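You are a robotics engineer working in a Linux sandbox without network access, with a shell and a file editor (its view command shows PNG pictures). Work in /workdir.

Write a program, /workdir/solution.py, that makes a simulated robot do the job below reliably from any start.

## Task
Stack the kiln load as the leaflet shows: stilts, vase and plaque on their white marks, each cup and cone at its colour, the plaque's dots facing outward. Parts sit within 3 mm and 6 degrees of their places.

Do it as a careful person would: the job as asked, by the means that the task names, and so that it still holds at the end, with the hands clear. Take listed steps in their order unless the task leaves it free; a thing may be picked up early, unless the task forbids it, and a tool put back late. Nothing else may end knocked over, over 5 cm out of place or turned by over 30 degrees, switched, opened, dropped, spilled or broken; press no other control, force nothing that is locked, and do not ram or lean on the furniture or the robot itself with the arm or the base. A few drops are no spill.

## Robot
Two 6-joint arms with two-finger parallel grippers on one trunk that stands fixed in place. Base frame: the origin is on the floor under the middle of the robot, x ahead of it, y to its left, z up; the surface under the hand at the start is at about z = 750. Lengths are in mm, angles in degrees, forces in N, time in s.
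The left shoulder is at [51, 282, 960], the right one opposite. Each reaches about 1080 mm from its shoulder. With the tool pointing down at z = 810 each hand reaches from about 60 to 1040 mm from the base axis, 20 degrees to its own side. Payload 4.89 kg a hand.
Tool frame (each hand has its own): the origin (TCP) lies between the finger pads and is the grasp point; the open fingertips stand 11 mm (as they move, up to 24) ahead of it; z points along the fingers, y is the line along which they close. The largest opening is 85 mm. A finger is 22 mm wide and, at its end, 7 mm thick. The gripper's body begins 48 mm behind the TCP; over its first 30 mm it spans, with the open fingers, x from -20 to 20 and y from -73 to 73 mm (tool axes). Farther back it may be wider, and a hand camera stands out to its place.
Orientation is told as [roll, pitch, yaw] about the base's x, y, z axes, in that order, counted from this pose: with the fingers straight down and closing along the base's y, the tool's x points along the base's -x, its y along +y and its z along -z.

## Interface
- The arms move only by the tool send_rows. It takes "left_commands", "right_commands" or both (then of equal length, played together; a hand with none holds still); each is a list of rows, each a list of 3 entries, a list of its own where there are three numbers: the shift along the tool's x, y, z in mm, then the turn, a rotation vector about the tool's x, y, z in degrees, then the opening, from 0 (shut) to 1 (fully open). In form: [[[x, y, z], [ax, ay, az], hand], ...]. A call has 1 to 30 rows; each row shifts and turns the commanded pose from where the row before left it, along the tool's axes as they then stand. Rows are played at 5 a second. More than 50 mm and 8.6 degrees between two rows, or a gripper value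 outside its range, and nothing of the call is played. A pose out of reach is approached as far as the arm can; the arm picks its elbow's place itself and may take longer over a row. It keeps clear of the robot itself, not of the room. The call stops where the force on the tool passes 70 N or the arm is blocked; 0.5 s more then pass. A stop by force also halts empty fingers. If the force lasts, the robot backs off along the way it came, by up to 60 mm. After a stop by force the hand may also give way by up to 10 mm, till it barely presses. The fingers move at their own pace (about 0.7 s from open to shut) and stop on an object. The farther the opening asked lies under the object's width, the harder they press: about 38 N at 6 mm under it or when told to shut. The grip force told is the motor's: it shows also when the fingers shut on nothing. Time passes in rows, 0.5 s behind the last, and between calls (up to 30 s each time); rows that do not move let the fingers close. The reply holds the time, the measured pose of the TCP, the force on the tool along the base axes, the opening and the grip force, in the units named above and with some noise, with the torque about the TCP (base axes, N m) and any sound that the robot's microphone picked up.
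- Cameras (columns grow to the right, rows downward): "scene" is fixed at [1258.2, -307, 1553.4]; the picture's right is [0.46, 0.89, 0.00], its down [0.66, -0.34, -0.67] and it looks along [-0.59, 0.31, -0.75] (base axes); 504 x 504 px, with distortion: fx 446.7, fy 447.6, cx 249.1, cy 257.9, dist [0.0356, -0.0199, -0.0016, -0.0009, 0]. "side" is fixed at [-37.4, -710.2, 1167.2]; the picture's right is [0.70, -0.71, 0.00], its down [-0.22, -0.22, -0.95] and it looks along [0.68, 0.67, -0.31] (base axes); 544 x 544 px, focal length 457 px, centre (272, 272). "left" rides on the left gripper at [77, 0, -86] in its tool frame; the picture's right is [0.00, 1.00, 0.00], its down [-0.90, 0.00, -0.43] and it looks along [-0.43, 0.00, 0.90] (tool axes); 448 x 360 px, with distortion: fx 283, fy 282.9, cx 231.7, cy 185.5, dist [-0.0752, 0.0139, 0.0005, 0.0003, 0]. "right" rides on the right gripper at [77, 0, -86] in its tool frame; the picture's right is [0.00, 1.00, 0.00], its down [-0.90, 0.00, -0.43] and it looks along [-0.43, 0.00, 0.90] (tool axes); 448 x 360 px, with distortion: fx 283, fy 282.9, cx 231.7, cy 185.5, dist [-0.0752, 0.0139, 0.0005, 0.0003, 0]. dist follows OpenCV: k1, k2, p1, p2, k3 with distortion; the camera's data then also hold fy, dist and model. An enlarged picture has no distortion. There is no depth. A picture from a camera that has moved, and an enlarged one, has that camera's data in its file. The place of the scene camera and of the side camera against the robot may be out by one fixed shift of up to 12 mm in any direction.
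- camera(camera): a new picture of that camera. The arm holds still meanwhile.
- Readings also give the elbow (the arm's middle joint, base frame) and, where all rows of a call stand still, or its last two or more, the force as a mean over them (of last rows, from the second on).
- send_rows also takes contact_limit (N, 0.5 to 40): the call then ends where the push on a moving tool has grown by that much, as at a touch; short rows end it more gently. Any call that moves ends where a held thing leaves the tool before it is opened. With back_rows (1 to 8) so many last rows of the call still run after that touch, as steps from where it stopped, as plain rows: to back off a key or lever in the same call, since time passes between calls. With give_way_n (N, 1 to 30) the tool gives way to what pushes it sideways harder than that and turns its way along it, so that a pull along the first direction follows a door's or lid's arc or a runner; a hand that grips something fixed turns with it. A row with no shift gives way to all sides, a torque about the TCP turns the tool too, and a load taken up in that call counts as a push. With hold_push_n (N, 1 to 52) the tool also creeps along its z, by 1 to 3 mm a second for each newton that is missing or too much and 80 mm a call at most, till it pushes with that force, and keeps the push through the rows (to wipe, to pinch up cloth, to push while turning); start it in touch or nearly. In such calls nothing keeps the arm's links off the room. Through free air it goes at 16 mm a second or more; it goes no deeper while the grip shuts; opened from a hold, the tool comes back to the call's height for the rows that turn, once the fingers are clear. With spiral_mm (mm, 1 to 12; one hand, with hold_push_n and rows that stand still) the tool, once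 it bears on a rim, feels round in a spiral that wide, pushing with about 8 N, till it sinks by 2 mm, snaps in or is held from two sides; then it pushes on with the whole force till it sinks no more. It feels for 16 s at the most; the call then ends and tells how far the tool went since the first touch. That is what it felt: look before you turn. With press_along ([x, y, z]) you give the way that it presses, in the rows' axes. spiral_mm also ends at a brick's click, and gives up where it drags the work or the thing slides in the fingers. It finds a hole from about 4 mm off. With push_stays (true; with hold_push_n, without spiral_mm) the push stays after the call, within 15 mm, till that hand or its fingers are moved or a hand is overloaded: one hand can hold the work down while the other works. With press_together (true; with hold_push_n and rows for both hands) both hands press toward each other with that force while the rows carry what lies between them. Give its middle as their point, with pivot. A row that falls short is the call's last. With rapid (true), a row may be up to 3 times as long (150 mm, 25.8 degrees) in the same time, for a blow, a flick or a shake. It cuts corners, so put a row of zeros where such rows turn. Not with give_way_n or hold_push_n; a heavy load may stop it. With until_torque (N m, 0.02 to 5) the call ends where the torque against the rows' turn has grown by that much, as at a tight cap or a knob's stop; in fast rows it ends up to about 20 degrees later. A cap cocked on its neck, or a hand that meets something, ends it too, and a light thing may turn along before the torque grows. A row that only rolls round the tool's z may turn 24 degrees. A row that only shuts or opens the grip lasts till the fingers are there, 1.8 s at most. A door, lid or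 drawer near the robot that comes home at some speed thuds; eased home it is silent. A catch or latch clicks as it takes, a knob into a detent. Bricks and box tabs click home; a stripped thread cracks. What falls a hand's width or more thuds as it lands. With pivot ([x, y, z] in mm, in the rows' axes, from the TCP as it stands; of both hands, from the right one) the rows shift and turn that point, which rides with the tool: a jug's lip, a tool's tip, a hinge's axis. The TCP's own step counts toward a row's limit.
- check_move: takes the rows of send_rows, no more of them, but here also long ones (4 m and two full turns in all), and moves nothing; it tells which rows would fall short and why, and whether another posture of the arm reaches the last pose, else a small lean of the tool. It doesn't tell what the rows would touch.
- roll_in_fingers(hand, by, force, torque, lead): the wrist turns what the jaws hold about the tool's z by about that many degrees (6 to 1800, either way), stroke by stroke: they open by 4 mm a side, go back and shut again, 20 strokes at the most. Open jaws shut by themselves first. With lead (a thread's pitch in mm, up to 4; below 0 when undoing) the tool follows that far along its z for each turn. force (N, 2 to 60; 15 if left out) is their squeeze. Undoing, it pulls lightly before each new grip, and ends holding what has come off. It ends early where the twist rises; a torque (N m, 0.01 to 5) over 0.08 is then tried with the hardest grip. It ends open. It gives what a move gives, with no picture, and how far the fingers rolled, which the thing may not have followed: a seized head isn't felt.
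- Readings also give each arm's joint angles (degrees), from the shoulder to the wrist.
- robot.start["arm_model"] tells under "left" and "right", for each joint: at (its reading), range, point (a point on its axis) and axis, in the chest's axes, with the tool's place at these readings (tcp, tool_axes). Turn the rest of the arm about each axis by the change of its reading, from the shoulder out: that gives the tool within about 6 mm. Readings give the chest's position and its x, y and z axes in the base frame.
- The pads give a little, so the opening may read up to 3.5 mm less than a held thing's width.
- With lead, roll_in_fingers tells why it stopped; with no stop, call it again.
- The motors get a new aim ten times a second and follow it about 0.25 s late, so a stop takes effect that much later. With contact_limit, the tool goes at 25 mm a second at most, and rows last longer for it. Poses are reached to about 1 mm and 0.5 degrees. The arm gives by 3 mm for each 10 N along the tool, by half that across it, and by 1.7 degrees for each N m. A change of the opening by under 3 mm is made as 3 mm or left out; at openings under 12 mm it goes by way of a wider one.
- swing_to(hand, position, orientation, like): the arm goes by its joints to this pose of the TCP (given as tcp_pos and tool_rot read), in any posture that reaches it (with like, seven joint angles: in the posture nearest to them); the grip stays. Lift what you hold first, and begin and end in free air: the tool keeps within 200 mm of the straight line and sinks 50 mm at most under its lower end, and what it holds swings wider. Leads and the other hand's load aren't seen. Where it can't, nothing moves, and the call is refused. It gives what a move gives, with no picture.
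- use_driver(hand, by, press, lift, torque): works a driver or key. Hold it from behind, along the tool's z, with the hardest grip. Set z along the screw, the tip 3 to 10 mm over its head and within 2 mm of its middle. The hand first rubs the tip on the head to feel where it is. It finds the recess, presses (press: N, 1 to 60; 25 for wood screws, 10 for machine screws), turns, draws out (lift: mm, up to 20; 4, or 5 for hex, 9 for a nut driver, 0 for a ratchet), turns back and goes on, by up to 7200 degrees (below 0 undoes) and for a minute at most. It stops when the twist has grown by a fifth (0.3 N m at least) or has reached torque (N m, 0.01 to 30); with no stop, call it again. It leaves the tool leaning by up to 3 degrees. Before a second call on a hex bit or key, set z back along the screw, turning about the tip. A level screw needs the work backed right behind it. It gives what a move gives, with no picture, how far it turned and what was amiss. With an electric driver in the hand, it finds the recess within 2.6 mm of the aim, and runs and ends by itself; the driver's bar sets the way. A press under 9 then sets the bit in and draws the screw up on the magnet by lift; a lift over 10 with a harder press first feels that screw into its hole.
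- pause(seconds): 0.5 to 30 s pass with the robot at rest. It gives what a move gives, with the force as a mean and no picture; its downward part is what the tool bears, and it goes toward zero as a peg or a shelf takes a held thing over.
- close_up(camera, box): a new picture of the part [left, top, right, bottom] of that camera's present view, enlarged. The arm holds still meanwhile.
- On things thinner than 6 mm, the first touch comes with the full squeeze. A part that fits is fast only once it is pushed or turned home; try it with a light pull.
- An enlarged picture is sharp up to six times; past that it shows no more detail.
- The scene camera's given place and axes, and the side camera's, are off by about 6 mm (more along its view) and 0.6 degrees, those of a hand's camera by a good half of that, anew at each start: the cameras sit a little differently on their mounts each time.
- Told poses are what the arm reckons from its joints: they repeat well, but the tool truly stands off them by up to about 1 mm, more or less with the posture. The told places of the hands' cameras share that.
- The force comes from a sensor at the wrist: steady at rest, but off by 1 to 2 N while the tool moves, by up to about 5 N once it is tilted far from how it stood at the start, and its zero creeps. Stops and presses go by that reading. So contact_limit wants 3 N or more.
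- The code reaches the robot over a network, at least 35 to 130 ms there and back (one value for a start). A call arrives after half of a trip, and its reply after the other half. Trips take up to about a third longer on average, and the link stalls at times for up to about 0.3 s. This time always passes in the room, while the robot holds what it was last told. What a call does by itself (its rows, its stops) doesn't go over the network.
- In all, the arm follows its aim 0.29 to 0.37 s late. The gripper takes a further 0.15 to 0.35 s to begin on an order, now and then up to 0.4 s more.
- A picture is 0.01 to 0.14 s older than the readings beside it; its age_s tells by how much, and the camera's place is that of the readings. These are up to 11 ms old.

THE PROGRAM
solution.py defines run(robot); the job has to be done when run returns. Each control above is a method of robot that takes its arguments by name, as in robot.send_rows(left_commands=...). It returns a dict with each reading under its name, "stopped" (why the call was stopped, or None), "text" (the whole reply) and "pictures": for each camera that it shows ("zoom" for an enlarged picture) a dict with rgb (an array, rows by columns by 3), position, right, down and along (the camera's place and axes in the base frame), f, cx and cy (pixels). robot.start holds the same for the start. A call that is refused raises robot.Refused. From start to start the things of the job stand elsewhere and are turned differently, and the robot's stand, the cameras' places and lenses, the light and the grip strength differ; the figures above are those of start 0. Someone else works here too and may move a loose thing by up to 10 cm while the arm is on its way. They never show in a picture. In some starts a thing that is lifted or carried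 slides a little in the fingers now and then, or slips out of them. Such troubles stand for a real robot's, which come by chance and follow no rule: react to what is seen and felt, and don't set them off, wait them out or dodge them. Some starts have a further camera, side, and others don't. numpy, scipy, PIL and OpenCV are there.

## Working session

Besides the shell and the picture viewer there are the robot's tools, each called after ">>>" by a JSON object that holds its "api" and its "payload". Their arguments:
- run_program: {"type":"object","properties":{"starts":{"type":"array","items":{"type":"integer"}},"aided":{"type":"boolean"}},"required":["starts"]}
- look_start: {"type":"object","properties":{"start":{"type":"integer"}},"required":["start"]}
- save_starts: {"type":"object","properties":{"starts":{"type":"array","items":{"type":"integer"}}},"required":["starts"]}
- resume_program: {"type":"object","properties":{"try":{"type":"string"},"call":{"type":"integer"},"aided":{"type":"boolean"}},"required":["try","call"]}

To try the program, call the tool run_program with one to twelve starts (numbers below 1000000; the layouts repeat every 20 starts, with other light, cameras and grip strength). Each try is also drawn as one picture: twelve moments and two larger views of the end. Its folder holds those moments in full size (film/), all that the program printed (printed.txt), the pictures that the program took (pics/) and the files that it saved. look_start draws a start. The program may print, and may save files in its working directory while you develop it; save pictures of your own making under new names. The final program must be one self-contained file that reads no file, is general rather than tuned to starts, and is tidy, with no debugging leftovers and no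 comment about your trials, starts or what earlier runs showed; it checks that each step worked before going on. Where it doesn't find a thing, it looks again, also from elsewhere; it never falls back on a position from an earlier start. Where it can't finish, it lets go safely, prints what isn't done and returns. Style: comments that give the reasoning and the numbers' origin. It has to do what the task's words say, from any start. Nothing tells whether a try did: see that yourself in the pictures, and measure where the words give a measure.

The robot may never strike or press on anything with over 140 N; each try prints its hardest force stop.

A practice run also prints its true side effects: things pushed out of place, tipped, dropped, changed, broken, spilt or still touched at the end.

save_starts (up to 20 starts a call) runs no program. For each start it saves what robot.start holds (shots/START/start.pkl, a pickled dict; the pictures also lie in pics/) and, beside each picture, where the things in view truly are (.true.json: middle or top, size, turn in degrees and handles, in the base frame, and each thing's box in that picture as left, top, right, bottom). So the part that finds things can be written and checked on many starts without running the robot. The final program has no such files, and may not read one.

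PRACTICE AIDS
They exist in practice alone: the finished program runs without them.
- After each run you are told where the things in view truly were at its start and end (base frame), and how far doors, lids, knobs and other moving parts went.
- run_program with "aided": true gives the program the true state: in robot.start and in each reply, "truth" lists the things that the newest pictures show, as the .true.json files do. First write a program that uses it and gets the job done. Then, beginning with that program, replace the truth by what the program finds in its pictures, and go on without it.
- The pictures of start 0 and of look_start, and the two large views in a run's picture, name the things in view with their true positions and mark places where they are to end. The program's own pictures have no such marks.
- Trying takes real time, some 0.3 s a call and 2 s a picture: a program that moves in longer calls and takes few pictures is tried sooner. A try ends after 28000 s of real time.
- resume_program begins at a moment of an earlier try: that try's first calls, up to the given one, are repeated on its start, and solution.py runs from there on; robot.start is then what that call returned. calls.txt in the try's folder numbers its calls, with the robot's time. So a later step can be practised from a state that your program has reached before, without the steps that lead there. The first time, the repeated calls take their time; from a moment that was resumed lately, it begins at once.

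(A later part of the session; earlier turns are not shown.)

```bash
cd /workdir && rm -rf src_v7 && cp -r src src_v7 && ./build.sh tmp/x_dev.py && cat src/10_geometry.py src/20_parts.py
```

```text
2073 solution.py
"""Stack a kiln load as its leaflet shows.

The leaflet's order is: stilts, cups, tall props, shelf, vase and plaque, cones, short props,
cover. The hands' cameras first survey the table and are calibrated on the slab. Each part is
then measured just before it is taken, again in the fingers, set down by sight and by touch,
and measured where it rests. After each step of the leaflet the load is inspected. Whatever
has moved or fallen is searched for, set upright if need be, and placed again.
"""

import collections
import copy
import functools
import itertools

import cv2
import numpy as np
from scipy.optimize import least_squares
from scipy.spatial import ConvexHull
from scipy.spatial.transform import Rotation

TABLE = 750.0  # height of the table top, from the robot's description


class Trouble(Exception):
    """A step did not work; the message says what was seen or felt."""


# A picture that shows nothing of use may also leave the arithmetic without an answer.
SETBACKS = Trouble, ValueError, IndexError, cv2.error


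# ---------------------------------------------------------------------------------------
# Poses are 4 x 4 matrices; lengths are in mm and angles in degrees throughout.
# ---------------------------------------------------------------------------------------

def pose(rotation, position=(0, 0, 0)):
    out = np.eye(4)
    out[:3, :3], out[:3, 3] = rotation, position
    return out


def shift(x=0.0, y=0.0, z=0.0):
    return pose(np.eye(3), (x, y, z))


def turn(axis, degrees):
    return pose(Rotation.from_euler(axis, degrees, degrees=True).as_matrix())


def twist(six):
    """The pose given by a shift and a rotation vector."""
    return pose(Rotation.from_rotvec(six[3:], degrees=True).as_matrix(), six[:3])


def untwist(matrix):
    return np.r_[matrix[:3, 3], Rotation.from_matrix(matrix[:3, :3]).as_rotvec(degrees=True)]


def inverse(matrix):
    return pose(matrix[:3, :3].T, -matrix[:3, :3].T @ matrix[:3, 3])


def moved(matrix, points):
    return np.asarray(points) @ matrix[:3, :3].T + matrix[:3, 3]


def wrap(angle, period=360.0):
    return (angle + period / 2) % period - period / 2


def heading(vector):
    return np.degrees(np.arctan2(vector[1], vector[0]))


def lean(matrix):
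    """The angle between a pose's z axis and the vertical, 0 when upright."""
    return np.degrees(np.arccos(np.clip(matrix[2, 2], -1, 1)))


def level(matrix):
    """The same place and heading, standing exactly upright."""
    return shift(*matrix[:3, 3]) @ turn("z", heading(matrix[:3, 0]))


def circle(radius, z, x=0.0, y=0.0, corners=36, first=0.0):
    angles = np.radians(first + np.arange(corners) * 360 / corners)
    return np.c_[x + radius * np.cos(angles), y + radius * np.sin(angles), np.full(corners, z)]


def triangle(side, z, x=0.0, y=0.0):
    """An equilateral triangle about its centroid, with a corner along +y."""
    return circle(side / np.sqrt(3), z, x, y, corners=3, first=90)


def rectangle(length, width, z, y=0.0):
    return np.array([[a * length / 2, y + b * width / 2, z]
                     for a, b in ((1, 1), (-1, 1), (-1, -1), (1, -1))])


def box(xs, ys, zs):
    return np.array(list(itertools.product(xs, ys, zs)), float)


def lathe(profile, x=0.0, y=0.0):
    return np.vstack([circle(radius, z, x, y) for radius, z in profile])


def dotted(loop, spacing):
    """Evenly spaced points along a closed polygon, and the direction at each."""
    steps = np.roll(loop, -1, axis=0) - loop
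    lengths = np.linalg.norm(steps, axis=1)
    ends = np.cumsum(lengths)
    count = max(3, int(ends[-1] / spacing))
    along = (np.arange(count) + 0.5) * ends[-1] / count
    edge = np.searchsorted(ends, along)
    directions = steps[edge] / lengths[edge, None]
    return loop[edge] + directions * (along - ends[edge] + lengths[edge])[:, None], directions


class Shape:
    """A body as a union of convex pieces, with the lines that show on its surface."""

    def __init__(self, pieces, lines=()):
        self.pieces, self.lines = list(pieces), list(lines)
        self.planes = [np.unique(ConvexHull(p).equations.round(4), axis=0) for p in self.pieces]
        self.points = np.vstack(self.pieces)
        low, high = self.points.min(axis=0), self.points.max(axis=0)
        self.height = high[2]
        self.middle = (low + high) / 2
        self.radius = np.linalg.norm(self.points - self.middle, axis=1).max()

    def hides(self, eye, points, margin):
        """Which points the body, grown by the margin, hides from the eye (body frame)."""
        hidden = np.zeros(len(points), bool)
        rays = points - eye
        share = np.clip(rays @ (self.middle - eye) / (rays ** 2).sum(axis=1), 0, 1)
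        miss = np.linalg.norm(eye + share[:, None] * rays - self.middle, axis=1)
        near = miss < self.radius + 3 * abs(margin)
        for planes in self.planes if near.any() else ():
            outside = planes[:, :3] @ eye + planes[:, 3] - margin
            rate = rays[near] @ planes[:, :3].T
            crossing = -outside / np.where(rate == 0, 1e-9, rate)
            enters = np.where(rate < 0, crossing, 0).max(axis=1)
            leaves = np.where(rate >= 0, crossing, 1).min(axis=1)
            hidden[near] |= np.maximum(enters, 0) < np.minimum(leaves, 1)
        return hidden


# ---------------------------------------------------------------------------------------
# The kit. Sizes were measured in enlarged pictures. A part's origin is the middle of its
# foot; seen from the kiln's front, x points to the right and y to the back.
# ---------------------------------------------------------------------------------------

POSTS = ((0.0, 52.0), (-80.0, -50.0), (80.0, -50.0))  # pegs, props and the plates' holes
RINGS = ((-43.0, 0.0), (43.0, 0.0))                   # the cups' marks on the slab
VASE_MARK = (-68.0, 32.0)                             # the shelf's two white marks
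PLAQUE_MARK = (0.0, -46.0)
FINGER_HOLES = ((-27.0, 5.0), (27.0, 5.0))            # a plate is lifted by the web between
SOCKETS = ((-30.0, -2.0), (0.0, -2.0), (30.0, -2.0))  # in the plaque, corners to the back
SLAB_TOP, PLATE_TOP, SOCKET_FLOOR, RACK_FLOOR = 20.0, 9.0, 6.0, 4.0
TALL, SHORT, SPIGOT = 85.0, 70.0, 16.0                # the props' shoulders, and what is above


def plate(marks=()):
    holes = ([circle(6.7, PLATE_TOP, *at) for at in POSTS]
             + [circle(15.3, PLATE_TOP, *at) for at in FINGER_HOLES])
    return Shape([box((-99.9, 99.9), (-69.9, 69.9), (0, PLATE_TOP))],
                 [rectangle(199.8, 139.8, PLATE_TOP), *holes, *marks])


def prop(shoulder):
    rim, top = shoulder - 0.4, shoulder + SPIGOT + 0.4
    return Shape([lathe([(13.4, 0), (14, 0.6), (14, rim)]),
                  lathe([(6, rim), (6, top - 2), (4, top)])],
                 [circle(14, rim), circle(4, top), circle(14, 0.5), circle(8.2, 0)])


def cone():
    foot, waist, tip = triangle(16.2, 0), triangle(16.4, 30), triangle(5.3, 54)
    ridges = [np.array([a[k], b[k]]) for a, b in ((foot, waist), (waist, tip)) for k in range(3)]
    return Shape([np.vstack([foot, waist, tip])], [tip, foot, *ridges])


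PEGS = Shape([lathe([(5.8, 19.5), (5.8, 24.5), (4, 26.5)], *at) for at in POSTS],
             [circle(4, 26.5, *at) for at in POSTS])
SLAB = Shape([box((-99.9, 99.9), (-69.9, 69.9), (0, 19)), *PEGS.pieces],
             [circle(r, SLAB_TOP, *at) for at in RINGS for r in (27.2, 32)]
             + [rectangle(199.8, 139.8, 19), *PEGS.lines])
SHELF = plate([circle(22.2, PLATE_TOP + 0.3, *VASE_MARK), circle(26.8, PLATE_TOP + 0.3, *VASE_MARK),
               rectangle(94, 34, PLATE_TOP + 0.3, PLAQUE_MARK[1])])
COVER = plate()
STAND = Shape([box((x - 7, x + 7), (-62, 62), (0, 22)) for x in (-58, 58)])  # under a waiting plate
RACK = Shape([box((-65, 65), (-19, 19), (0, 12))],
             [rectangle(130, 38, 12)] + [circle(10.3, 12, x) for x in (-44, 0, 44)])
STILT = Shape([lathe([(23.3, 0), (24, 1), (24, 11.2), (21, 14.2)])]
              + [lathe([(3, 14.2), (1.1, 18)], *at) for at in circle(13.5, 0, corners=3)[:, :2]],
              [circle(21, 14.2), circle(24, 11.2), circle(23.3, 0)])
CUP = Shape([lathe([(22.2, 0), (25, 4.4), (26.5, 22.7), (24.5, 46.5)])],
            [circle(20.9, 46.5), circle(24.5, 46.5), circle(22.2, 0)])
VASE = Shape([lathe([(16.3, 0), (20, 4.3), (20.9, 22.5), (19.6, 27.3), (12.6, 41)]),
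              lathe([(4.7, 33), (14, 52.3), (12.5, 53.3)])],
             [circle(14, 52.3), circle(12.5, 53.3), circle(16.3, 0)])
PLAQUE = Shape([box((-45, 45), (-15, 15), (0, 16.2))],
               [rectangle(90, 30, z) for z in (16.2, 0)]
               + [triangle(22.8, 16.2, *at) for at in SOCKETS])
RIMS = Shape([np.vstack([triangle(22.8, z, *at) for z in (16.1, 16.2)]) for at in SOCKETS])
TALL_PROP, SHORT_PROP, CONE = prop(TALL), prop(SHORT), cone()

ROUND, PLATES = (TALL_PROP, SHORT_PROP, CUP, VASE), (SHELF, COVER)

# The ways in which a shape can rest, by how many quarter turns in the fingers set it upright.
UPRIGHT, ON_SIDE, UPSIDE_DOWN = np.eye(4), turn("x", 90), turn("x", 180)
RESTS = {shape: [[UPRIGHT], [ON_SIDE], [UPSIDE_DOWN]] for shape in (*ROUND, STILT)}
RESTS |= {shape: [[UPRIGHT]] for shape in PLATES}
RESTS[CONE] = [[UPRIGHT], [ON_SIDE]]
RESTS[PLAQUE] = [[UPRIGHT], [turn("y", 90), turn("y", -90)], [ON_SIDE, turn("x", -90), UPSIDE_DOWN]]


def resting(shape, attitude):
    """A shape in some attitude, with its middle over the origin and its lowest point at 0."""
    middle = moved(attitude, shape.middle)
    return shift(-middle[0], -middle[1], -moved(attitude, shape.points)[:, 2].min()) @ attitude


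def turns_to_right(shape, at):
    """How many quarter turns a part is from upright."""
    if shape is not PLAQUE:  # the others have like sides all round
        return min(round(lean(at) / 90), len(RESTS[shape]) - 1)
    return max((attitude[2, :3] @ at[2, :3], turns)
               for turns, attitudes in enumerate(RESTS[shape]) for attitude in attitudes)[1]


def tip_reach(opening):
    """How far the fingertips stand ahead of the TCP: they swing on links of 57 mm."""
    return 24.2 - 57 + np.sqrt(57 ** 2 - (opening / 2 - 6) ** 2)


@functools.cache
def fingers(opening):
    """Both fingers in the tool frame, as the other hand's camera shows them from two sides."""
    pad, tip = opening / 2, tip_reach(opening)
    pieces = []
    for side in (1, -1):
        for sections in (((11, pad, pad + 7, tip), (11, pad, pad + 13, tip - 12),
                          (11, pad, pad + 13, tip - 40)),
                         ((14, pad, pad + 32, tip - 41), (14, 30, 61 + pad / 5, -90)),
                         ((20, pad, pad + 14, tip - 38), (20, 5, 20, -80))):
            pieces.append(np.vstack([box((-half, half), (side * inner, side * outer), [z])
                                     for half, inner, outer, z in sections]))
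    return Shape(pieces)


HAND_BODY = Shape([box((-20, 20), (-38, 38), (-47, -95)),       # palm
                   lathe([(39, -95), (39, -240)]),              # body and force sensor
                   box((38, 98), (-22, 22), (-81, -114)),       # camera
                   box((-55, -28), (-19, 19), (-81, -120))])    # connector
```

```bash
cd /workdir && cat src/30_views.py src/40_search.py
```

```text
# ---------------------------------------------------------------------------------------
# Pictures, and measuring a body in them by its edges
# ---------------------------------------------------------------------------------------

# The share of a body's edges that must show for it to count as seen. A part that is there
# shows 0.45 to 0.95 of them, one that has been moved away about 0.1.
SEEN = 0.33


class View:
    """An undistorted picture from a hand's camera, with the hand that shows in it."""

    def __init__(self, picture, camera, opening):
        self.rgb = picture["rgb"].astype(np.float32)
        self.size = np.array(self.rgb.shape[1::-1])
        self.f, self.centre = picture["f"], np.array([picture["cx"], picture["cy"]])
        self.told, self.camera, self.reading = camera_pose(picture), camera, camera.reading
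        self.hand = fingers(round(opening))
        red, green, blue = cv2.split(cv2.GaussianBlur(self.rgb, (0, 0), 0.8))
        # Colour differences count double: shadows change the brightness but not the hue.
        self.channels = cv2.merge([(red + green + blue) / 3, 2 * (red - green), 2 * (green - blue)])

    @property
    def pose(self):
        return self.camera.offset @ self.told @ self.camera.mount

    @property
    def tool(self):
        return self.camera.offset @ self.told @ inverse(self.camera.told_mount)

    def project(self, points, camera=None):
        local = moved(inverse(self.pose if camera is None else camera), points)
        return self.centre + self.f * local[..., :2] / np.maximum(local[..., 2:], 1)

    def scale(self, point):
        """Pixels to the millimetre at a point."""
        return self.f / max(moved(inverse(self.pose), point)[2], 1)

    def shows(self, points, bodies=()):
        """Which points lie in the picture, clear of the hand and of these (shape, pose)."""
        pixels = self.project(points)
        seen = ((pixels > 3) & (pixels < self.size - 4)).all(axis=1)
        for shape, at, margin in [(self.hand, self.tool, 1.5), *((s, a, -0.3) for s, a in bodies)]:
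            back = inverse(at)
            seen[seen] = ~shape.hides(moved(back, self.pose[:3, 3]), moved(back, points[seen]),
                                      margin)
        return seen

    def outline(self, shape, at):
        """Each piece's silhouette, as a loop of points in the body's frame."""
        return [piece[cv2.convexHull(self.project(moved(at, piece)).astype(np.float32),
                                     returnPoints=False)[:, 0]] for piece in shape.pieces]


def camera_pose(picture):
    axes = np.column_stack([picture["right"], picture["down"], picture["along"]])
    return pose(Rotation.from_matrix(axes).as_matrix(), picture["position"])


def sample(image, pixels):
    pixels = np.float32(pixels)
    return cv2.remap(image, pixels[..., 0], pixels[..., 1], cv2.INTER_LINEAR,
                     borderMode=cv2.BORDER_REPLICATE)


class Edges:
    """What a view shows across the lines where a body at some pose would have its edges."""

    def __init__(self, view, shape, at, others, reach):
        self.view = view
        self.scale = view.scale(moved(at, shape.middle))
        loops = view.outline(shape, at) + shape.lines
        points, directions = (np.vstack(a) for a in
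                              zip(*(dotted(loop, max(1.0, 6 / self.scale)) for loop in loops)))
        seen = view.shows(moved(at, points), [(shape, at), *others])
        self.points = points[seen]
        self.pixels = view.project(moved(at, self.points))
        along = view.project(moved(at, self.points + 0.1 * directions[seen])) - self.pixels
        along /= np.linalg.norm(along, axis=1, keepdims=True) + 1e-9
        self.normals = along[:, ::-1] * (1, -1)
        self.half = int(reach * self.scale) + 4
        if not seen.any():
            return
        across = np.arange(-self.half - 1, self.half + 2)[:, None] * self.normals[:, None]
        # Averaging along the edge takes out the camera's grain.
        profile = np.mean([sample(view.channels, (self.pixels + k * along)[:, None] + across)
                           for k in (-3, -1.5, 0, 1.5, 3)], axis=0)
        self.strength = np.linalg.norm(profile[:, 2:] - profile[:, :-2], axis=2) / 2
        # An edge stands out from the slope around it, which a shadow's soft rim doesn't.
        # Grain leaves about 1 grey level a pixel, so from 2.5 on it counts as half sure.
        floor = cv2.morphologyEx(self.strength, cv2.MORPH_OPEN, np.ones((1, 11), np.uint8))
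        sharp = (self.strength - floor) ** 2
        self.sureness = sharp / (sharp + 2.5 ** 2)

    def offsets(self, at, camera=None):
        """How far, in pixels across each line, the edges move when the body stands at `at`."""
        pixels = self.view.project(moved(at, self.points), camera)
        return ((pixels - self.pixels) * self.normals).sum(axis=1)

    def nearest(self, spread):
        """The best edge near each line: its offset in pixels, and how sure it is."""
        left, mid, right = self.strength[:, :-2], self.strength[:, 1:-1], self.strength[:, 2:]
        steps = np.arange(1 - self.half, self.half)
        weight = (self.sureness[:, 1:-1] * ((mid >= left) & (mid > right))
                  * np.exp(-0.5 * (steps / spread) ** 2))
        best = np.arange(len(mid)), (weight * mid ** 0.3).argmax(axis=1)
        bend = np.minimum(left[best] - 2 * mid[best] + right[best], -1e-6)
        fraction = np.clip((left[best] - right[best]) / (2 * bend), -1, 1)
        return steps[best[1]] + fraction, weight[best]


class Trial:
    """One guess at a body's pose, to be bettered against some views.

    `play` tells how far the guess may be out along and about the axes of `frame`.
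    """

    def __init__(self, views, shape, guess, play, others, frame):
        self.views, self.shape, self.guess, self.others = views, shape, guess, others
        self.frame = shift(*moved(guess, shape.middle)) if frame is None else frame
        self.free = np.flatnonzero(play)
        self.play = np.array(play, float)[self.free]
        self.values, self.coarse = np.zeros(len(self.free)), 1.0

    def placed(self, values):
        six = np.zeros(6)
        six[self.free] = values
        return self.frame @ twist(six) @ inverse(self.frame) @ self.guess

    def edges(self, reach):
        edges = (Edges(view, self.shape, self.placed(self.values), self.others, reach)
                 for view in self.views)
        return [e for e in edges if len(e.points) > 10]

    def search(self):
        """Try all poses within the play; return the share of edges that the best one meets."""
        ends = [moved(self.placed(end), self.shape.points) for end in np.diag(self.play)]
        edges = self.edges(np.linalg.norm(np.linalg.norm(
            ends - moved(self.guess, self.shape.points), axis=2).max(axis=1)))
        if not edges:
            return 0.0
        rates = [np.array([e.offsets(self.placed(0.1 * unit)) * 10
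                           for unit in np.eye(len(self.free))]) for e in edges]
        # The grid is as fine as 2 pixels where 6000 poses allow it.
        counts = self.play * np.sqrt((np.hstack(rates) ** 2).mean(axis=1)) / 2
        while np.prod(2 * (counts / self.coarse).round() + 1) > 6000:
            self.coarse *= 1.15
        grid = np.array(list(itertools.product(*(
            np.arange(-n, n + 1) * p / max(n, 1)
            for p, n in zip(self.play, (counts / self.coarse).round())))))
        votes = 0
        for e, rate in zip(edges, rates):
            soft = cv2.GaussianBlur(e.sureness, (0, 1), 0.8 * self.coarse)
            index = np.clip((grid @ rate).round().astype(int) + e.half, 0, 2 * e.half)
            votes = votes + soft[np.arange(len(soft)), index].sum(axis=1)
        self.values = grid[np.argmax(votes)]
        return votes.max() / sum(len(e.points) for e in edges)

    def polish(self):
        """Draw the pose onto the nearest edges; return it, and the share that confirm it."""
        scale = min(view.scale(moved(self.guess, self.shape.middle)) for view in self.views)
        for spread in (3.0 * self.coarse, 2.5, 1.5):
            edges = self.edges(2.5 * spread / scale)
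            if not edges:
                return self.guess, 0.0
            found = [e.nearest(spread) for e in edges]

            def misfit(values):
                at = self.placed(values)
                return np.concatenate([(e.offsets(at) - offset) * np.sqrt(weight)
                                       for e, (offset, weight) in zip(edges, found)]
                                      + [0.5 * values / self.play])

            self.values = least_squares(misfit, self.values, loss="cauchy", f_scale=spread / 3,
                                        max_nfev=15).x
        at = self.placed(self.values)
        return at, np.concatenate([weight * (abs(e.offsets(at) - offset) < 1.5)
                                   for e, (offset, weight) in zip(edges, found)]).mean()


def fit(views, shape, guesses, play, others=(), frame=None):
    """Measure a body from one or more guesses: its pose, and the share of edges confirmed.

    Without a frame, the play counts along and about the base's axes, at the body's middle.
    """
    trials = [Trial(views, shape, guess, play, others, frame)
              for guess in np.reshape(guesses, (-1, 4, 4))]
    trials.sort(key=lambda trial: -trial.search())
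    return max((trial.polish() for trial in trials[:4]), key=lambda result: result[1])


def spikes_turn(view, at):
    """The turn that brings a stilt's model onto its three dark spikes."""
    # Three circles in steps of 3 degrees: inside the spikes, through them, and outside.
    circles = [view.project(moved(at, circle(r, 15.5, corners=120))) for r in (8, 13.5, 19)]
    inside, through, outside = sample(view.channels, circles)[..., 0]
    dark = np.log((inside + outside) / 2 + 4) - np.log(through + 4)
    dark = np.convolve(np.tile(dark, 3), np.hanning(11), "same")[120:240]
    return turn("z", 3 * np.argmax(dark.reshape(3, 40).sum(axis=0)))


def plaque_end(views, at, others):
    """Of the four poses that give the plaque this outline, the one that its sockets confirm.

    Their rims show 0.35 to 0.9 of their edges and a plain face under 0.2. A face that is
    hidden, or seen from under 17 degrees where all lines run together, counts in between.
    """
    def confirmed(end):
        eyes = [moved(inverse(end), view.pose[:3, 3]) - (0, 0, PLAQUE.height) for view in views]
        facing = [view for view, eye in zip(views, eyes) if eye[2] > 0.3 * np.linalg.norm(eye)]
        others_too = [*others, (PLAQUE, end)]
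        return facing and fit(facing, RIMS, end, (1, 1, 0, 0, 0, 0), others_too)[1] or 0.27

    middle = shift(*PLAQUE.middle)
    return max([at] + [at @ middle @ turn(axis, 180) @ inverse(middle) for axis in "xyz"],
               key=confirmed)


def calibrate(camera, views, slab):
    """Find how a camera really sits on its hand from views of the slab; return the slab.

    The told mount is out by about 4 mm and 0.4 degrees. Views from several sides and
    heights agree on one place for the slab only with the true mount.
    """
    poses = [fit([view], SLAB, slab, (9, 9, 4, 0, 0, 3))[0] for view in views]
    # Only the pegs tell the slab's front from its back, and wide views hardly show them.
    # Close ones confirm half of their edges the right way round, and a tenth the wrong way.
    front = max(np.eye(4), turn("z", 180), key=lambda end: sum(
        fit([view], PEGS, at @ end, (1, 1, 0, 0, 0, 0))[1] for view, at in zip(views, poses)))
    slab, poses = slab @ front, [at @ front for at in poses]
    spread = np.r_[[4.0] * 3, [0.4] * 3, 20, 20, 2, 10]
    values = np.r_[untwist(camera.mount), np.zeros(4)]

    def placed(trial):
        return slab @ shift(*trial[6:9]) @ turn("z", trial[9])

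    for window in (3.0, 2.0, 1.5):
        edges = [Edges(view, SLAB, at, (), 3) for view, at in zip(views, poses)]
        edges = [e for e in edges if len(e.points)]
        found = [e.nearest(window) for e in edges]

        def misfit(trial):
            # Edges count in tenths: those of one view share that view's error of pose.
            return np.concatenate(
                [(e.offsets(placed(trial), e.view.told @ twist(trial[:6])) - offset)
                 * np.sqrt(weight) for e, (offset, weight) in zip(edges, found)]
                + [2 * trial / spread])

        values = least_squares(misfit, values, loss="soft_l1", x_scale=spread).x
        camera.mount = twist(values[:6])
        poses = [fit([view], SLAB, placed(values), (1, 1, 1, 0, 0, 0.5))[0] for view in views]
    scatter = max(np.linalg.norm((at - placed(values))[:2, 3]) for at in poses)
    return placed(values), scatter


# ---------------------------------------------------------------------------------------
# Finding things anywhere on the table
# ---------------------------------------------------------------------------------------

CELL = 2.0                                    # of the maps; a wide view resolves 1.6 mm
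MAP_X = np.arange(200.0, 1120.0, CELL)        # all of the table that the hands can reach
MAP_Y = np.arange(-700.0, 760.0, CELL)


def log_chroma(rgb):
    red, green, blue = cv2.split(np.log(cv2.GaussianBlur(rgb, (0, 0), 0.8) + 4))
    return red - green, green - blue


def commonest_chroma(views):
    """The wood's colour as one camera renders it: the commonest colour in wide views."""
    a, b = (np.concatenate(c).ravel() for c in zip(*(log_chroma(view.rgb) for view in views)))
    light = np.concatenate([view.rgb[..., 1] for view in views]).ravel()
    counts, a_bins, b_bins = np.histogram2d(a, b, 100, ((-0.3, 0.7), (-0.2, 0.8)), weights=light)
    i, j = np.unravel_index(cv2.GaussianBlur(counts, (0, 0), 2).argmax(), counts.shape)
    near = (abs(a - a_bins[i]) < 0.05) & (abs(b - b_bins[j]) < 0.08)
    return np.median(a[near]), np.median(b[near])


def tints(view):
    """Each pixel's colour against the wood's, which cancels the light and the camera's cast.

    The first value runs from blue through grey and wood to yellow, the second from green to red.
    """
    a, b = (c - wood for c, wood in zip(log_chroma(view.rgb), view.camera.wood))
    return cv2.merge([0.47 * a + 0.88 * b, 0.88 * a - 0.47 * b])


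# What the parts' colours read as; cream and grey lie between (-0.1, 0) and (-0.28, 0).
TINTS = {"terracotta": (0.27, 0.3), "pink": (-0.06, 0.25), "green": (0, -0.26),
         "yellow": (0.5, -0.23), "blue": (-0.48, -0.08)}


def read_colours(view, marks, colours):
    """Which of the marks, each given by points on it, has which of the colours."""
    seen = [np.median(sample(tints(view), view.project(mark)[None])[0], axis=0) for mark in marks]
    return min(itertools.permutations(colours),
               key=lambda order: np.sum((np.array([TINTS[c] for c in order]) - seen) ** 2))


def colour_maps(view):
    """How much each pixel looks like each colour, from 0 to 1; borders lie between the TINTS."""
    warm, rosy = cv2.split(tints(view))

    def ramp(value, none, full):
        return np.clip((value - none) / (full - none), 0, 1).astype(np.float32)

    neutral = ramp(abs(rosy), 0.1, 0.05)
    return {"terracotta": ramp(rosy, 0.1, 0.2) * ramp(warm - 0.4 * rosy, -0.06, 0.02),
            "pink": ramp(rosy, 0.05, 0.14) * ramp(warm - 0.4 * rosy, 0.02, -0.06),
            "green": ramp(rosy, -0.07, -0.16) * ramp(warm + rosy, 0.1, 0) * ramp(warm, -0.3, -0.2),
            "yellow": ramp(rosy, -0.05, -0.13) * ramp(warm + rosy, -0.02, 0.08),
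            "blue": ramp(warm + rosy, -0.33, -0.45) * ramp(warm - rosy, -0.15, -0.25),
            "pale": ramp(warm, -0.03, -0.11) * ramp(warm, -0.42, -0.34) * neutral,
            "wood": ramp(warm, -0.13, -0.09) * neutral}


def hand_mask(view):
    """1 where the picture shows the room, 0 where it shows the fingers."""
    mask = np.ones(view.size[::-1], np.float32)
    for loop in view.outline(view.hand, view.tool):
        cv2.fillConvexPoly(mask, np.int32(view.project(moved(view.tool, loop))), 0)
    return cv2.erode(mask, np.ones((9, 9), np.uint8))


def from_above(view, image, z):
    """An image of a view, laid out on the map as if all that it shows lay at height z."""
    corners = np.float32([[0, 0], [1, 0], [1, 1], [0, 1]]) * 50
    foot = view.pose[:2, 3] + 100 * view.pose[:2, 2]
    cells = (foot + corners - (MAP_X[0], MAP_Y[0])) / CELL
    pixels = view.project(np.c_[foot + corners, np.full(4, z)])
    to_pixels = cv2.getPerspectiveTransform(np.float32(cells), np.float32(pixels))
    return cv2.warpPerspective(image, to_pixels, (len(MAP_X), len(MAP_Y)),
                               flags=cv2.INTER_LINEAR | cv2.WARP_INVERSE_MAP)


def find_flat(views, shape, z, taken=(), near=None):
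    """The pose at which a flat thing's lines, with its foot at z, best match the views.

    Edges are kept as directions with the angle doubled, so that light and dark don't matter.
    """
    field, cover = 0, 0
    for view in views:
        flat = from_above(view, view.channels, z + shape.lines[0][0, 2])
        seen = cv2.erode(from_above(view, hand_mask(view), z + shape.lines[0][0, 2]),
                         np.ones((5, 5), np.uint8))
        gx, gy = (cv2.Sobel(flat, -1, *order) / 8 for order in ((1, 0), (0, 1)))
        doubled = np.dstack([(gx * gx - gy * gy).sum(axis=2), (2 * gx * gy).sum(axis=2)])
        field = field + doubled * (seen / ((gx * gx + gy * gy).sum(axis=2) + 4.0 ** 2))[..., None]
        cover = cover + seen
    field = cv2.GaussianBlur(field / np.maximum(cover, 1)[..., None], (0, 0), 1.2)
    points, directions = (np.vstack(a) for a in zip(*(dotted(line, CELL) for line in shape.lines)))
    half = int(shape.radius / CELL) + 2
    field = cv2.copyMakeBorder(field, *[half] * 4, cv2.BORDER_CONSTANT)
    free = np.ones(cover.shape, np.float32)
    for at in taken:
        cv2.circle(free, np.int32((at[:2, 3] - (MAP_X[0], MAP_Y[0])) / CELL), int(70 / CELL), 0, -1)
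    # Near a given point, only 160 mm to each side are searched.
    rows, columns = (np.flatnonzero(abs(axis - near[k]) < 160) if near is not None
                     else np.arange(len(axis)) for axis, k in ((MAP_Y, 1), (MAP_X, 0)))
    field = field[rows[0]:rows[-1] + 2 * half + 1, columns[0]:columns[-1] + 2 * half + 1]
    free, best = free[np.ix_(rows, columns)], (-1.0, None)
    for yaw in range(0, 360, 4):
        cells = (moved(turn("z", yaw), points)[:, :2] / CELL).round().astype(int) + half
        angle = 2 * np.radians(heading(directions.T) + yaw + 90)
        stencil = np.zeros((2 * half + 1, 2 * half + 1, 2), np.float32)
        stencil[cells[:, 1], cells[:, 0]] = np.c_[np.cos(angle), np.sin(angle)] / len(points)
        _, score, _, (i, j) = cv2.minMaxLoc(cv2.matchTemplate(field, stencil, cv2.TM_CCORR) * free)
        if score > best[0]:
            best = score, shift(MAP_X[columns[i]], MAP_Y[rows[j]], z) @ turn("z", yaw)
    return best[::-1]


def facing_most(views, point, count):
    """The views that have a point nearest to their middle."""
    return sorted(views, key=lambda view: abs(view.project(point) / view.size - 0.5).max())[:count]


def fallen_plate(view, shape, point):
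    """Guesses at a plate near a point, at any height of the load and on slopes to 30 degrees.

    A sloping plane is a level one to a camera that is turned the other way.
    """
    slopes = [np.eye(4)] + [turn("z", way) @ turn("x", angle) @ turn("z", -way)
                            for angle in (15, 30) for way in range(0, 360, 60)]
    for z, slope in itertools.product(TABLE + np.arange(0, 201, 20), slopes):
        frame = shift(*point[:2], z) @ slope @ shift(-point[0], -point[1], -z)
        turned = copy.copy(view)
        turned.told = inverse(frame) @ view.told
        at, score = find_flat([turned], shape, z, near=point)
        yield score, frame @ at


def room_limits(views, slab):
    """Where the bare wood ends: at the leaflets ahead (x) and at the wall on the left (y)."""
    seen = sum(from_above(view, hand_mask(view), TABLE) for view in views)
    wood = sum(from_above(view, colour_maps(view)["wood"] * hand_mask(view), TABLE)
               for view in views) / np.maximum(seen, 0.5)
    x, y = slab[:2, 3]
    ahead = wood[abs(MAP_Y - y) < 350].mean(axis=0)
    left = wood[:, abs(MAP_X - x + 100) < 200].mean(axis=1)
    return (np.r_[MAP_X[(MAP_X > x) & (ahead < 0.35)], MAP_X[-1]][0],
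            np.r_[MAP_Y[(MAP_Y > y) & (left < 0.35)], MAP_Y[-1]][0])


class Survey:
    """Wide views in which to look for parts by their colour and outline."""

    def __init__(self, views):
        self.views = views
        self.colours = [colour_maps(view) for view in views]
        self.clear = [hand_mask(view) for view in views]
        for clear in self.clear:
            clear[[0, -1]] = clear[:, [0, -1]] = 0

    def explain(self, colour, points):
        """Take no more notice of a colour within the outline of these points."""
        for view, colours in zip(self.views, self.colours):
            outline = np.int32(cv2.convexHull(np.float32(view.project(points))))
            cv2.fillConvexPoly(colours[colour], outline, 0)

    def likeness(self, colour, shape, at, offsets):
        """For each offset of a pose: the colour just inside the silhouette less that outside."""
        total, count = 0, 0
        middle = moved(at, shape.middle)
        for view, colours, clear in zip(self.views, self.colours, self.clear):
            if abs(view.project(middle) / view.size - 0.5).max() > 0.5:
                continue
            shifts = view.project(middle + offsets) - view.project(middle)
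            scale = view.scale(middle)
            outline = cv2.convexHull(np.float32(view.project(moved(at, shape.points))))[:, 0]
            rim, along = dotted(outline, 4 * scale)
            outward = along[:, ::-1] * (1, -1) * scale
            inside, outside = (shifts[:, None] + rim + mm * outward for mm in (-2.5, 3.5))
            valid = sample(clear, outside) * sample(clear, inside)
            contrast = sample(colours[colour], inside) - sample(colours[colour], outside)
            total, count = total + (valid * contrast).mean(axis=1), count + valid.mean(axis=1)
        # A thing that shows only in part earns only that part of its score.
        return np.zeros(len(offsets)) + total / np.maximum(count, 0.9)

    def mouth_first(self, colour, at):
        """Whether a cup at this pose has its colour under its foot, and none in its mouth."""
        votes = 0
        for (view, colours), (z, sign) in itertools.product(zip(self.views, self.colours),
                                                            ((0, -1), (CUP.height, 1))):
            disc = moved(at, circle(12, z))
            ray = view.pose[:3, 3] - disc.mean(axis=0)
            facing = max(0, sign * ray @ at[:3, 2] / np.linalg.norm(ray))
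            coloured = sample(colours[colour], view.project(disc)[None]).mean()
            votes += sign * facing * (0.5 - coloured)
        debug(f"   mouth {votes:.2f}")
        return votes > 0

    def spots(self, colour, z):
        """Places at a height where all views that see them show this colour, the best first."""
        seen = sum(from_above(view, clear, z) for view, clear in zip(self.views, self.clear))
        share = sum(from_above(view, colours[colour] * clear, z)
                    for view, colours, clear in zip(self.views, self.colours, self.clear))
        share = cv2.GaussianBlur(share / np.maximum(seen, 0.5), (0, 0), 3)
        # Walls and leaflets are pale too, but run on for longer than a part does.
        share -= np.max([cv2.morphologyEx(share, cv2.MORPH_OPEN, np.ones(size, np.uint8))
                         for size in ((55, 1), (1, 55))], axis=0)
        peaks = (share > 0.12) & (share >= cv2.dilate(share, np.ones((13, 13), np.uint8)))
        cells = sorted(zip(*np.nonzero(peaks)), key=lambda cell: -share[cell])
        return [np.array([MAP_X[i], MAP_Y[j]]) for j, i in cells]

    def guesses(self, colour, shape, attitudes, foot, reach, rises=(0,)):
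        """For each attitude, the (likeness, pose) that is best near a point; the best first."""
        steps = np.arange(-reach, reach + 1, 3.0)
        offsets = np.array(list(itertools.product(steps, steps, rises)))
        found = []
        for attitude in attitudes:
            at = shift(*foot) @ resting(shape, attitude)
            scores = self.likeness(colour, shape, at, offsets)
            found.append((scores.max(), shift(*offsets[scores.argmax()]) @ at))
        return sorted(found, key=lambda guess: -guess[0])

    def confirm(self, colour, shape, at, others):
        """A pose bettered by the four views that face it most, and a score for it up to 1."""
        middle = moved(at, shape.middle)
        views = facing_most(self.views, middle, 4)
        swivel = 0 if shape in (*ROUND, STILT) and lean(at) < 5 else 15
        likeness = self.likeness(colour, shape, at, np.zeros((1, 3)))[0]
        if likeness < 0.2:
            return at, 0.0
        at, quality = fit(views, shape, at, (4, 4, 0, 0, 0, swivel), others)
        return at, (likeness + quality) / 2


def all_around(shape, rests, tilts=(np.eye(4),)):
    """Rests and tilts of them at every heading that looks different, 15 degrees apart."""
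    for rest, tilt in itertools.product(rests, tilts):
        same = {PLAQUE: 180, CONE: 120}.get(shape, 15) if abs((tilt @ rest)[2, 2]) > 0.99 else 360
        for yaw in range(0, same, 15):
            yield turn("z", yaw) @ tilt @ rest
```

```bash
cd /workdir && cat src/50_arm.py src/60_plan.py
```

```text
# ---------------------------------------------------------------------------------------
# An arm with its hand and camera
# ---------------------------------------------------------------------------------------

OPEN = 85.0
REST = 430.0, 380.0, 1110.0             # where the left hand waits; the right one opposite
DOWN = np.diag([-1.0, 1.0, -1.0, 1.0])  # the tool's axes with the fingers straight down


def hand_pose(position, yaw=0.0, pitch=0.0):
    """A tool pose; a pitch below 0 points the fingers away from the camera's side."""
    return shift(*position) @ turn("z", yaw) @ turn("y", pitch) @ DOWN


class Arm:
    def __init__(self, robot, side):
        self.robot, self.side = robot, side
        self.sign = 1 if side == "left" else -1
        shoulder = robot.start["arm_model"][side]["point"][0]
        self.base = np.add(robot.start["chest position"], shoulder)
        self.offset = np.eye(4)                # from this arm's reckoning to the common one
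        self.bias = np.zeros(3)                # from its readings to its camera's reckoning
        self.read(robot.start)
        self.aim, self.grip = self.tool, OPEN  # what was last asked for
        self.lens = robot.start["pictures"][side]
        self.told_mount = inverse(self.tool) @ camera_pose(self.lens)
        self.mount = np.eye(4)                 # the camera's true place against the told one
        self.purpose, self.failures = self.tool, []  # tool poses: worked toward, and failed at
        self.wood = None                       # the table's colour in this camera
        self.wall = np.inf                     # the y at which the wall on the left begins

    def read(self, reply):
        angles = Rotation.from_euler("xyz", reply[f"{self.side}_tool_rot"], degrees=True)
        self.reading = pose(angles.as_matrix(), reply[f"{self.side}_tcp_pos"]) @ DOWN
        self.tool = self.offset @ shift(*self.bias) @ self.reading
        self.opening = reply[f"{self.side}_opening"]
        self.force = np.array(reply[f"{self.side}_ft_force"])

    def align(self, views):
        """Part what lies between readings and camera into the mount and a fixed shift.

        The shift, of about 1 mm, keeps its direction in the room while the hand turns.
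        """
        rows = [np.c_[view.reading[:3, :3], np.eye(3)] for view in views]
        gaps = [(view.told - view.reading)[:3, 3] for view in views]
        solution = np.linalg.lstsq(np.vstack(rows + [0.2 * np.eye(6)[3:]]),
                                   np.concatenate(gaps + [np.zeros(3)]), rcond=None)[0]
        self.told_mount[:3, 3], self.bias = solution[:3], solution[3:]
        debug(f"   aligned {solution.round(1)}")

    def posture(self, tool):
        """For a tool pose: the arm's bearing, the stretch of its two long links, the roll
        of its last joint and the places of the wrist's three joints.

        From the arm model: the wrist lies 242 mm behind the TCP, 134 mm inward of the arm's
        plane and 100 mm on from the forearm's end.
        """
        wrist = tool[:3, 3] - 242 * tool[:3, 2] - self.base
        bearing = np.radians(heading(wrist)) + self.sign * np.arcsin(
            134 / max(np.hypot(*wrist[:2]), 134))
        across = np.array([-np.sin(bearing), np.cos(bearing), 0])
        out = np.cross(tool[:3, 2], across)
        out /= np.linalg.norm(out) + 1e-9
        end = wrist - 100 * out + 134 * self.sign * across
        roll = heading(out @ tool[:3, :2] * -1)
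        joints = self.base + np.array([wrist, wrist - 100 * out, end])
        return np.degrees(bearing), np.linalg.norm(end), roll, joints

    def reaches(self, tool):
        """Whether the arm can take a pose without coming near the rest of the robot."""
        _, stretch, roll, joints = self.posture(tool)
        x, y, z = np.vstack([joints, tool[:3, 3]]).T
        # The other arm waits along a line from its shoulder to REST; each is 200 mm wide.
        beside_arm = np.hypot(np.maximum(x - REST[0], 0), self.sign * y + REST[1]) < 230
        # Low down and within 250 mm of the trunk, the wrist comes up against that.
        beside_trunk = (x < 250) & (z < 1000)
        # The links are 817 mm long together and fold to 150; the roll ends at 175 degrees.
        return 170 < stretch < 805 and abs(roll) < 168 and not (beside_arm | beside_trunk).any()

    def wall_gap(self, tool):
        """How far the wall is from the hand, and from the wrist's housings of 60 mm radius."""
        hand = moved(tool, np.vstack([HAND_BODY.points, fingers(round(self.grip)).points]))
        return self.wall - max(hand[:, 1].max(), self.posture(tool)[3][:, 1].max() + 60)

    def within_reach(self, tool, stretch=810, gap=12):
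        """The pose drawn in until the arm's links span it and keep clear of the wall."""
        inward = (self.base - tool[:3, 3])[:2]
        for _ in range(6):
            excess = max(0, self.posture(tool)[1] - stretch)
            lack = max(0, gap - self.wall_gap(tool))
            if excess + lack < 0.1:
                break
            tool = shift(*excess * inward / np.linalg.norm(inward) - (0, lack)) @ tool
        return tool

    def route(self, start, end, step, swing=8.2):
        """Poses from start to end, eased, and turning the way that the last joint can."""
        def parts(tool):
            attitude = Rotation.from_matrix((tool @ DOWN)[:3, :3])
            bearing = self.posture(tool)[0]
            yaw = bearing + wrap(2 * heading(attitude.as_quat()[[3, 2]]) - bearing)
            tilt = Rotation.from_euler("z", -yaw, degrees=True) * attitude
            return np.r_[tool[:3, 3], tilt.as_rotvec(degrees=True), yaw]

        first, change = parts(start), parts(end) - parts(start)
        # A row may take 50 mm and 8.6 degrees.
        rows = max(np.linalg.norm(change[:3]) / step, np.linalg.norm(change[3:]) / swing)
        speeds = np.ones(max(1, int(np.ceil(rows))))
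        if rows > 0.3 and step > 10:
            speeds = np.r_[0.3, 0.7, np.ones(max(0, int(np.ceil(rows)) - 2)), 0.7, 0.3]
        values = first + np.outer(np.cumsum(speeds) / speeds.sum(), change)
        poses = [shift(*v[:3]) @ turn("z", v[6]) @ twist(np.r_[0, 0, 0, v[3:6]]) @ DOWN
                 for v in values]
        # A leaning hand that turns swings the wrist outward, so the way may have to bend.
        stretch = max(810, self.posture(start)[1], self.posture(end)[1])
        gap = min(12, self.wall_gap(start), self.wall_gap(end))
        poses = [self.within_reach(tool, stretch, gap) for tool in poses]
        longest = np.linalg.norm(np.diff([start, *poses], axis=0)[:, :3, 3], axis=1).max()
        return poses if longest < 49.5 else self.route(start, end, step * 0.7, swing * 0.7)

    def play(self, poses, **options):
        """Send the tool through these poses; return why it stopped early, or None."""
        for first in range(0, len(poses), 30):
            rows = []
            for target in poses[first:first + 30]:
                step = untwist(inverse(self.aim) @ target).tolist()
                rows.append([step[:3], step[3:], self.grip / OPEN])
                self.aim = target
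            try:
                reply = self.robot.send_rows(**{f"{self.side}_commands": rows}, **options)
            except self.robot.Refused as refusal:
                self.aim = self.tool
                raise Trouble(f"a move was refused: {refusal}") from refusal
            self.read(reply)
            if reply["stopped"]:
                self.aim = self.tool
                return reply["stopped"]
        return None

    def move(self, *targets, step=48.0):
        """Go through free air by straight legs."""
        poses = [self.aim]
        for target in targets:
            if not np.allclose(poses[-1], target, atol=1e-3):
                poses += self.route(poses[-1], target, step)
        for first in range(1, max(len(poses), 2), 29):
            part = poses[first:first + 29] or poses
            stopped = self.play(part + part[-1:])
            if stopped:
                raise Trouble(f"the {self.side} arm was stopped: {stopped}")
            # Rows are relative, so the reckoned aim drifts; the readings scatter by 0.3 mm.
            miss = untwist(inverse(self.aim) @ self.tool)
            self.aim = self.aim @ twist(miss / 2)
            if np.linalg.norm(miss) > 8:
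                debug("NOTE fell short", miss, self.tool[:3, 3])
                self.aim = self.tool
                self.fail(f"the {self.side} arm fell short of a pose")

    def fail(self, why):
        """Give up a step, and shun from now on the pose that it was to reach."""
        self.failures.append(self.purpose)
        raise Trouble(why)

    def feel(self, target, step, force):
        """Go slowly toward a pose; say whether something was touched on the way."""
        return bool(self.play(self.route(self.aim, target, step), contact_limit=force))

        self.grip = float(np.clip(opening, 0, OPEN))
        self.play([self.aim])

    def facing(self, point, height, yaw=0.0, pitch=0.0):
        """The tool pose at a height that has a point in the middle of the picture."""
        camera = hand_pose((0, 0, height), yaw, pitch) @ self.told_mount
        hit = camera[:3, 3] + camera[:3, 2] * (point[2] - camera[2, 3]) / camera[2, 2]
        return hand_pose((*(point - hit)[:2], height), yaw, pitch)

    def look(self, points=None):
        """A view of all that the camera sees, or an enlarged one of these points."""
        size = np.array(self.lens["rgb"].shape[1::-1])
        low, span = np.zeros(2), size
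        if points is not None:
            local = moved(inverse(self.tool @ self.told_mount @ self.mount), points)
            pixels = np.clip(self.lens["f"] * local[:, :2] / local[:, 2:]
                             + (self.lens["cx"], self.lens["cy"]), 0, size)
            # Pictures are sharp up to six times.
            span = size * np.clip((np.ptp(pixels, axis=0) / size).max(), 1 / 6, 1)
            low = np.clip((pixels.min(axis=0) + pixels.max(axis=0) - span) / 2, 0, size - span)
        corners = np.r_[low, low + span].astype(int).tolist()
        reply = self.robot.close_up(camera=self.side, box=corners)
        view = View(reply["pictures"]["zoom"], self, self.opening)
        # Rows are relative: counting from the pose seen takes out what the arm fell short by.
        self.tool = self.aim = view.tool
        return view


# ---------------------------------------------------------------------------------------
# Where the hand has room, and how a part can be held
# ---------------------------------------------------------------------------------------

class Obstacles:
    """Bodies as upright prisms: the hand only ever comes down on things from above."""

    def __init__(self, bodies):
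        rows = []
        for shape, at in bodies:
            for piece in shape.pieces:
                points = moved(at, piece)
                centre, radius = cv2.minEnclosingCircle(np.float32(points[:, :2]))
                middle, size, angle = cv2.minAreaRect(np.float32(points[:, :2]))
                outline = ((*centre, 0, 0, 0, radius) if np.pi * radius ** 2 < np.prod(size)
                           else (*middle, np.radians(angle), size[0] / 2, size[1] / 2, 0))
                rows.append((*outline, points[:, 2].max()))
        self.x, self.y, self.angle, self.long, self.wide, self.radius, self.top = np.array(rows).T

    def beside(self, points):
        """The level distance of each point from each prism."""
        dx, dy = points[:, :1] - self.x, points[:, 1:2] - self.y
        along = abs(dx * np.cos(self.angle) + dy * np.sin(self.angle)) - self.long
        across = abs(dy * np.cos(self.angle) - dx * np.sin(self.angle)) - self.wide
        inside = np.minimum(np.maximum(along, across), 0)
        return np.hypot(np.maximum(along, 0), np.maximum(across, 0)) + inside - self.radius

    def gap(self, points):
        """The least level distance between these points and whatever reaches up to them."""
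        if points[:, 2].min() < TABLE:
            return -np.inf
        return np.where(points[:, 2:] < self.top, self.beside(points), 1000).min()

    def rise(self, points, margin):
        """How far the points have to rise to pass over all that is within a margin of them."""
        return np.where(self.beside(points) < margin, self.top - points[:, 2:], -1000).max()


@functools.cache
def skin(shape, spacing):
    """Points on a shape's edges, near enough for no part of the kit to fit between them."""
    points = []
    for piece in shape.pieces:
        for a, b in piece[ConvexHull(piece).simplices[:, [0, 1, 1, 2, 2, 0]].reshape(-1, 2)]:
            points.append(np.linspace(a, b, 2 + int(np.linalg.norm(b - a) / spacing)))
    points = np.vstack(points)
    return points[np.unique((points / spacing).round(), axis=0, return_index=True)[1]]


def hand_points(tool, opening):
    """The hand's surface, set lower by a safe margin: 2 mm at the tips, 10 at the body."""
    local = np.vstack([skin(fingers(round(opening)), 6), skin(HAND_BODY, 12)])
    points = moved(tool, local)
    points[:, 2] -= np.clip((tip_reach(opening) - local[:, 2]) / 6, 2, 10)
    return points


def effort(arm, tool, opening, obstacles, lift):
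    """How awkward a tool pose is: 0 when easy, infinite when it or the way up won't do."""
    slant = 180 - lean(tool)
    # The fingers have to close nearly level, from no more than 65 degrees off the vertical.
    if abs(tool[2, 1]) > 0.55 or slant > 65:
        return np.inf
    if not (arm.reaches(tool) and arm.reaches(shift(z=lift) @ tool)):
        return np.inf
    _, stretch, roll, joints = arm.posture(tool)
    # The wrist's joints are housings of about 60 mm radius.
    gap = min(obstacles.gap(hand_points(tool, opening)), obstacles.gap(joints - (0, 0, 65)) - 70)
    # The hand comes and goes along its fingers for up to 35 mm.
    if min(gap, arm.wall_gap(tool @ shift(z=-35))) < 2:
        return np.inf
    failures = sum(np.linalg.norm(untwist(inverse(other) @ tool)) < 30 for other in arm.failures)
    return (max(0, 16 - gap) ** 2 / 10 + max(0, stretch - 740) / 12 + abs(roll) / 90
            + slant / 8 + 20 * abs(tool[2, 1]) + 8 * failures)


# For each shape: its width between the pads, how low on it the fingertips go (and how high,
# when it is upside down), how much wider the fingers come in, how far they rise to be clear
# of it, the headings of the grip, and the turn after which it looks the same.
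# A cone is gripped by a face and the opposite edge, above what goes into the socket.
# A plate is gripped by the web between its finger holes, with the tips just through them.
Handling = collections.namedtuple("Handling", "width low high spare lift headings period")
ANY = range(0, 360, 15)
HANDLING = {STILT: Handling(48, 3.5, 14.5, 16, 45, ANY, 120),
            CUP: Handling(50, 14, 33, 16, 58, ANY, 15),
            VASE: Handling(40, 6, 33, 16, 70, ANY, 15),
            TALL_PROP: Handling(28, TALL - 29, 50, 16, 70, ANY, 15),
            SHORT_PROP: Handling(28, SHORT - 29, 45, 16, 70, ANY, 15),
            PLAQUE: Handling(30, 3.5, 12.5, 14, 45, (0, 180), 360),
            CONE: Handling(14, 13.5, None, 16, 65, range(0, 360, 60), 120),
            SHELF: Handling(24, -1, None, 19, 45, (90, 270), 360),
            COVER: Handling(24, -1, None, 19, 45, (90, 270), 360)}
Grasp = collections.namedtuple("Grasp", "tool width opening penalty grounded", defaults=[False])


def pinch(point, yaw, pitch, depth, width):
    """The tool pose that has a point in the middle of the pads, so far up from their tips."""
    return hand_pose(point, yaw, pitch) @ shift(z=depth - tip_reach(width))


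@functools.cache
def grasps(shape):
    """The ways to hold a shape, as tool poses in its own frame."""
    width, low, high, spare, _, headings, _ = HANDLING[shape]
    if shape in PLATES:
        # The shallower grip is for a plate flat on the table, the leaning one for a far one.
        return [Grasp(pinch((0, FINGER_HOLES[0][1], tips), yaw, pitch, 0, width),
                      width, width + spare, penalty)
                for yaw in headings
                for tips, pitch, penalty in ((low, 0, 0), (2.5, 0, 5), (1, 8, 15), (1, -8, 15))]
    found = []
    for yaw, pitch, depth in itertools.product(headings, range(-170, 181, 10), (10, 5)):
        # Halfway between a cone's face and its edge is 2.3 mm from its axis.
        x, y, _ = moved(turn("z", yaw + 180 * (yaw % 120 > 0)), (0, 2.3 * (shape is CONE), 0))
        # The pads' foremost corner comes just to `low`, or to `high`.
        corner = depth * abs(np.cos(np.radians(pitch))) + 11 * abs(np.sin(np.radians(pitch)))
        heights = [low + corner] if abs(pitch) <= 90 else [high - corner] if high else []
        if shape in (TALL_PROP, SHORT_PROP) and abs(abs(pitch) - 90) <= 50:
            heights += [10, 25, 40, low + 24]  # a prop that lies is taken wherever it is free
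        found += [Grasp(pinch((x, y, z), yaw, pitch, depth, width), width, width + spare,
                        10 - depth + 8 * (rank > 0)) for rank, z in enumerate(heights)]
        if shape is PLAQUE and depth == 10:  # on its side it is taken by top and bottom
            sideways = shift(z=8) @ turn("z", yaw) @ turn("x", 90)
            found.append(Grasp(sideways @ pinch((0, 0, 3), 0, pitch, depth, 16), 16, 16 + spare, 5))
    if shape is CONE:
        # A cone that lies squirts out of a grip on its sloping faces. But 12 mm from its tip,
        # where it is 10.5 wide, its edges are off the table: a grounded pad's corner gets under.
        for slant, sign in itertools.product((45, 35, 55), (1, -1)):
            point = 0, 11 * np.sin(np.radians(slant)) - 2.2, 41.5 - 11 * np.cos(np.radians(slant))
            found.append(Grasp(pinch(point, 90 * sign, sign * (90 - slant), 0, 16), 10.5, 26,
                               abs(slant - 45) / 10, grounded=True))
    # Where there is little room the fingers come in narrower.
    return found + [grasp._replace(opening=grasp.width + 8, penalty=grasp.penalty + 12)
                    for grasp in found]


@functools.cache
def righting_grasps(shape, turns):
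    """The roomy grasps that suit both a rest and the next one on the way to upright."""
    def suits(grasp, turns, slant):
        return any(180 - lean(rest @ grasp.tool) < slant and abs((rest @ grasp.tool)[2, 1]) < 0.1
                   for rest in RESTS[shape][turns])

    # Setting down from more than 45 degrees often brings the camera too near the table.
    return [grasp for grasp in grasps(shape)
            if grasp.penalty < 8 and grasp.grounded == (shape is CONE and turns > 0)
            and suits(grasp, turns, 61) and suits(grasp, max(turns - 1, 0), 46)]
```

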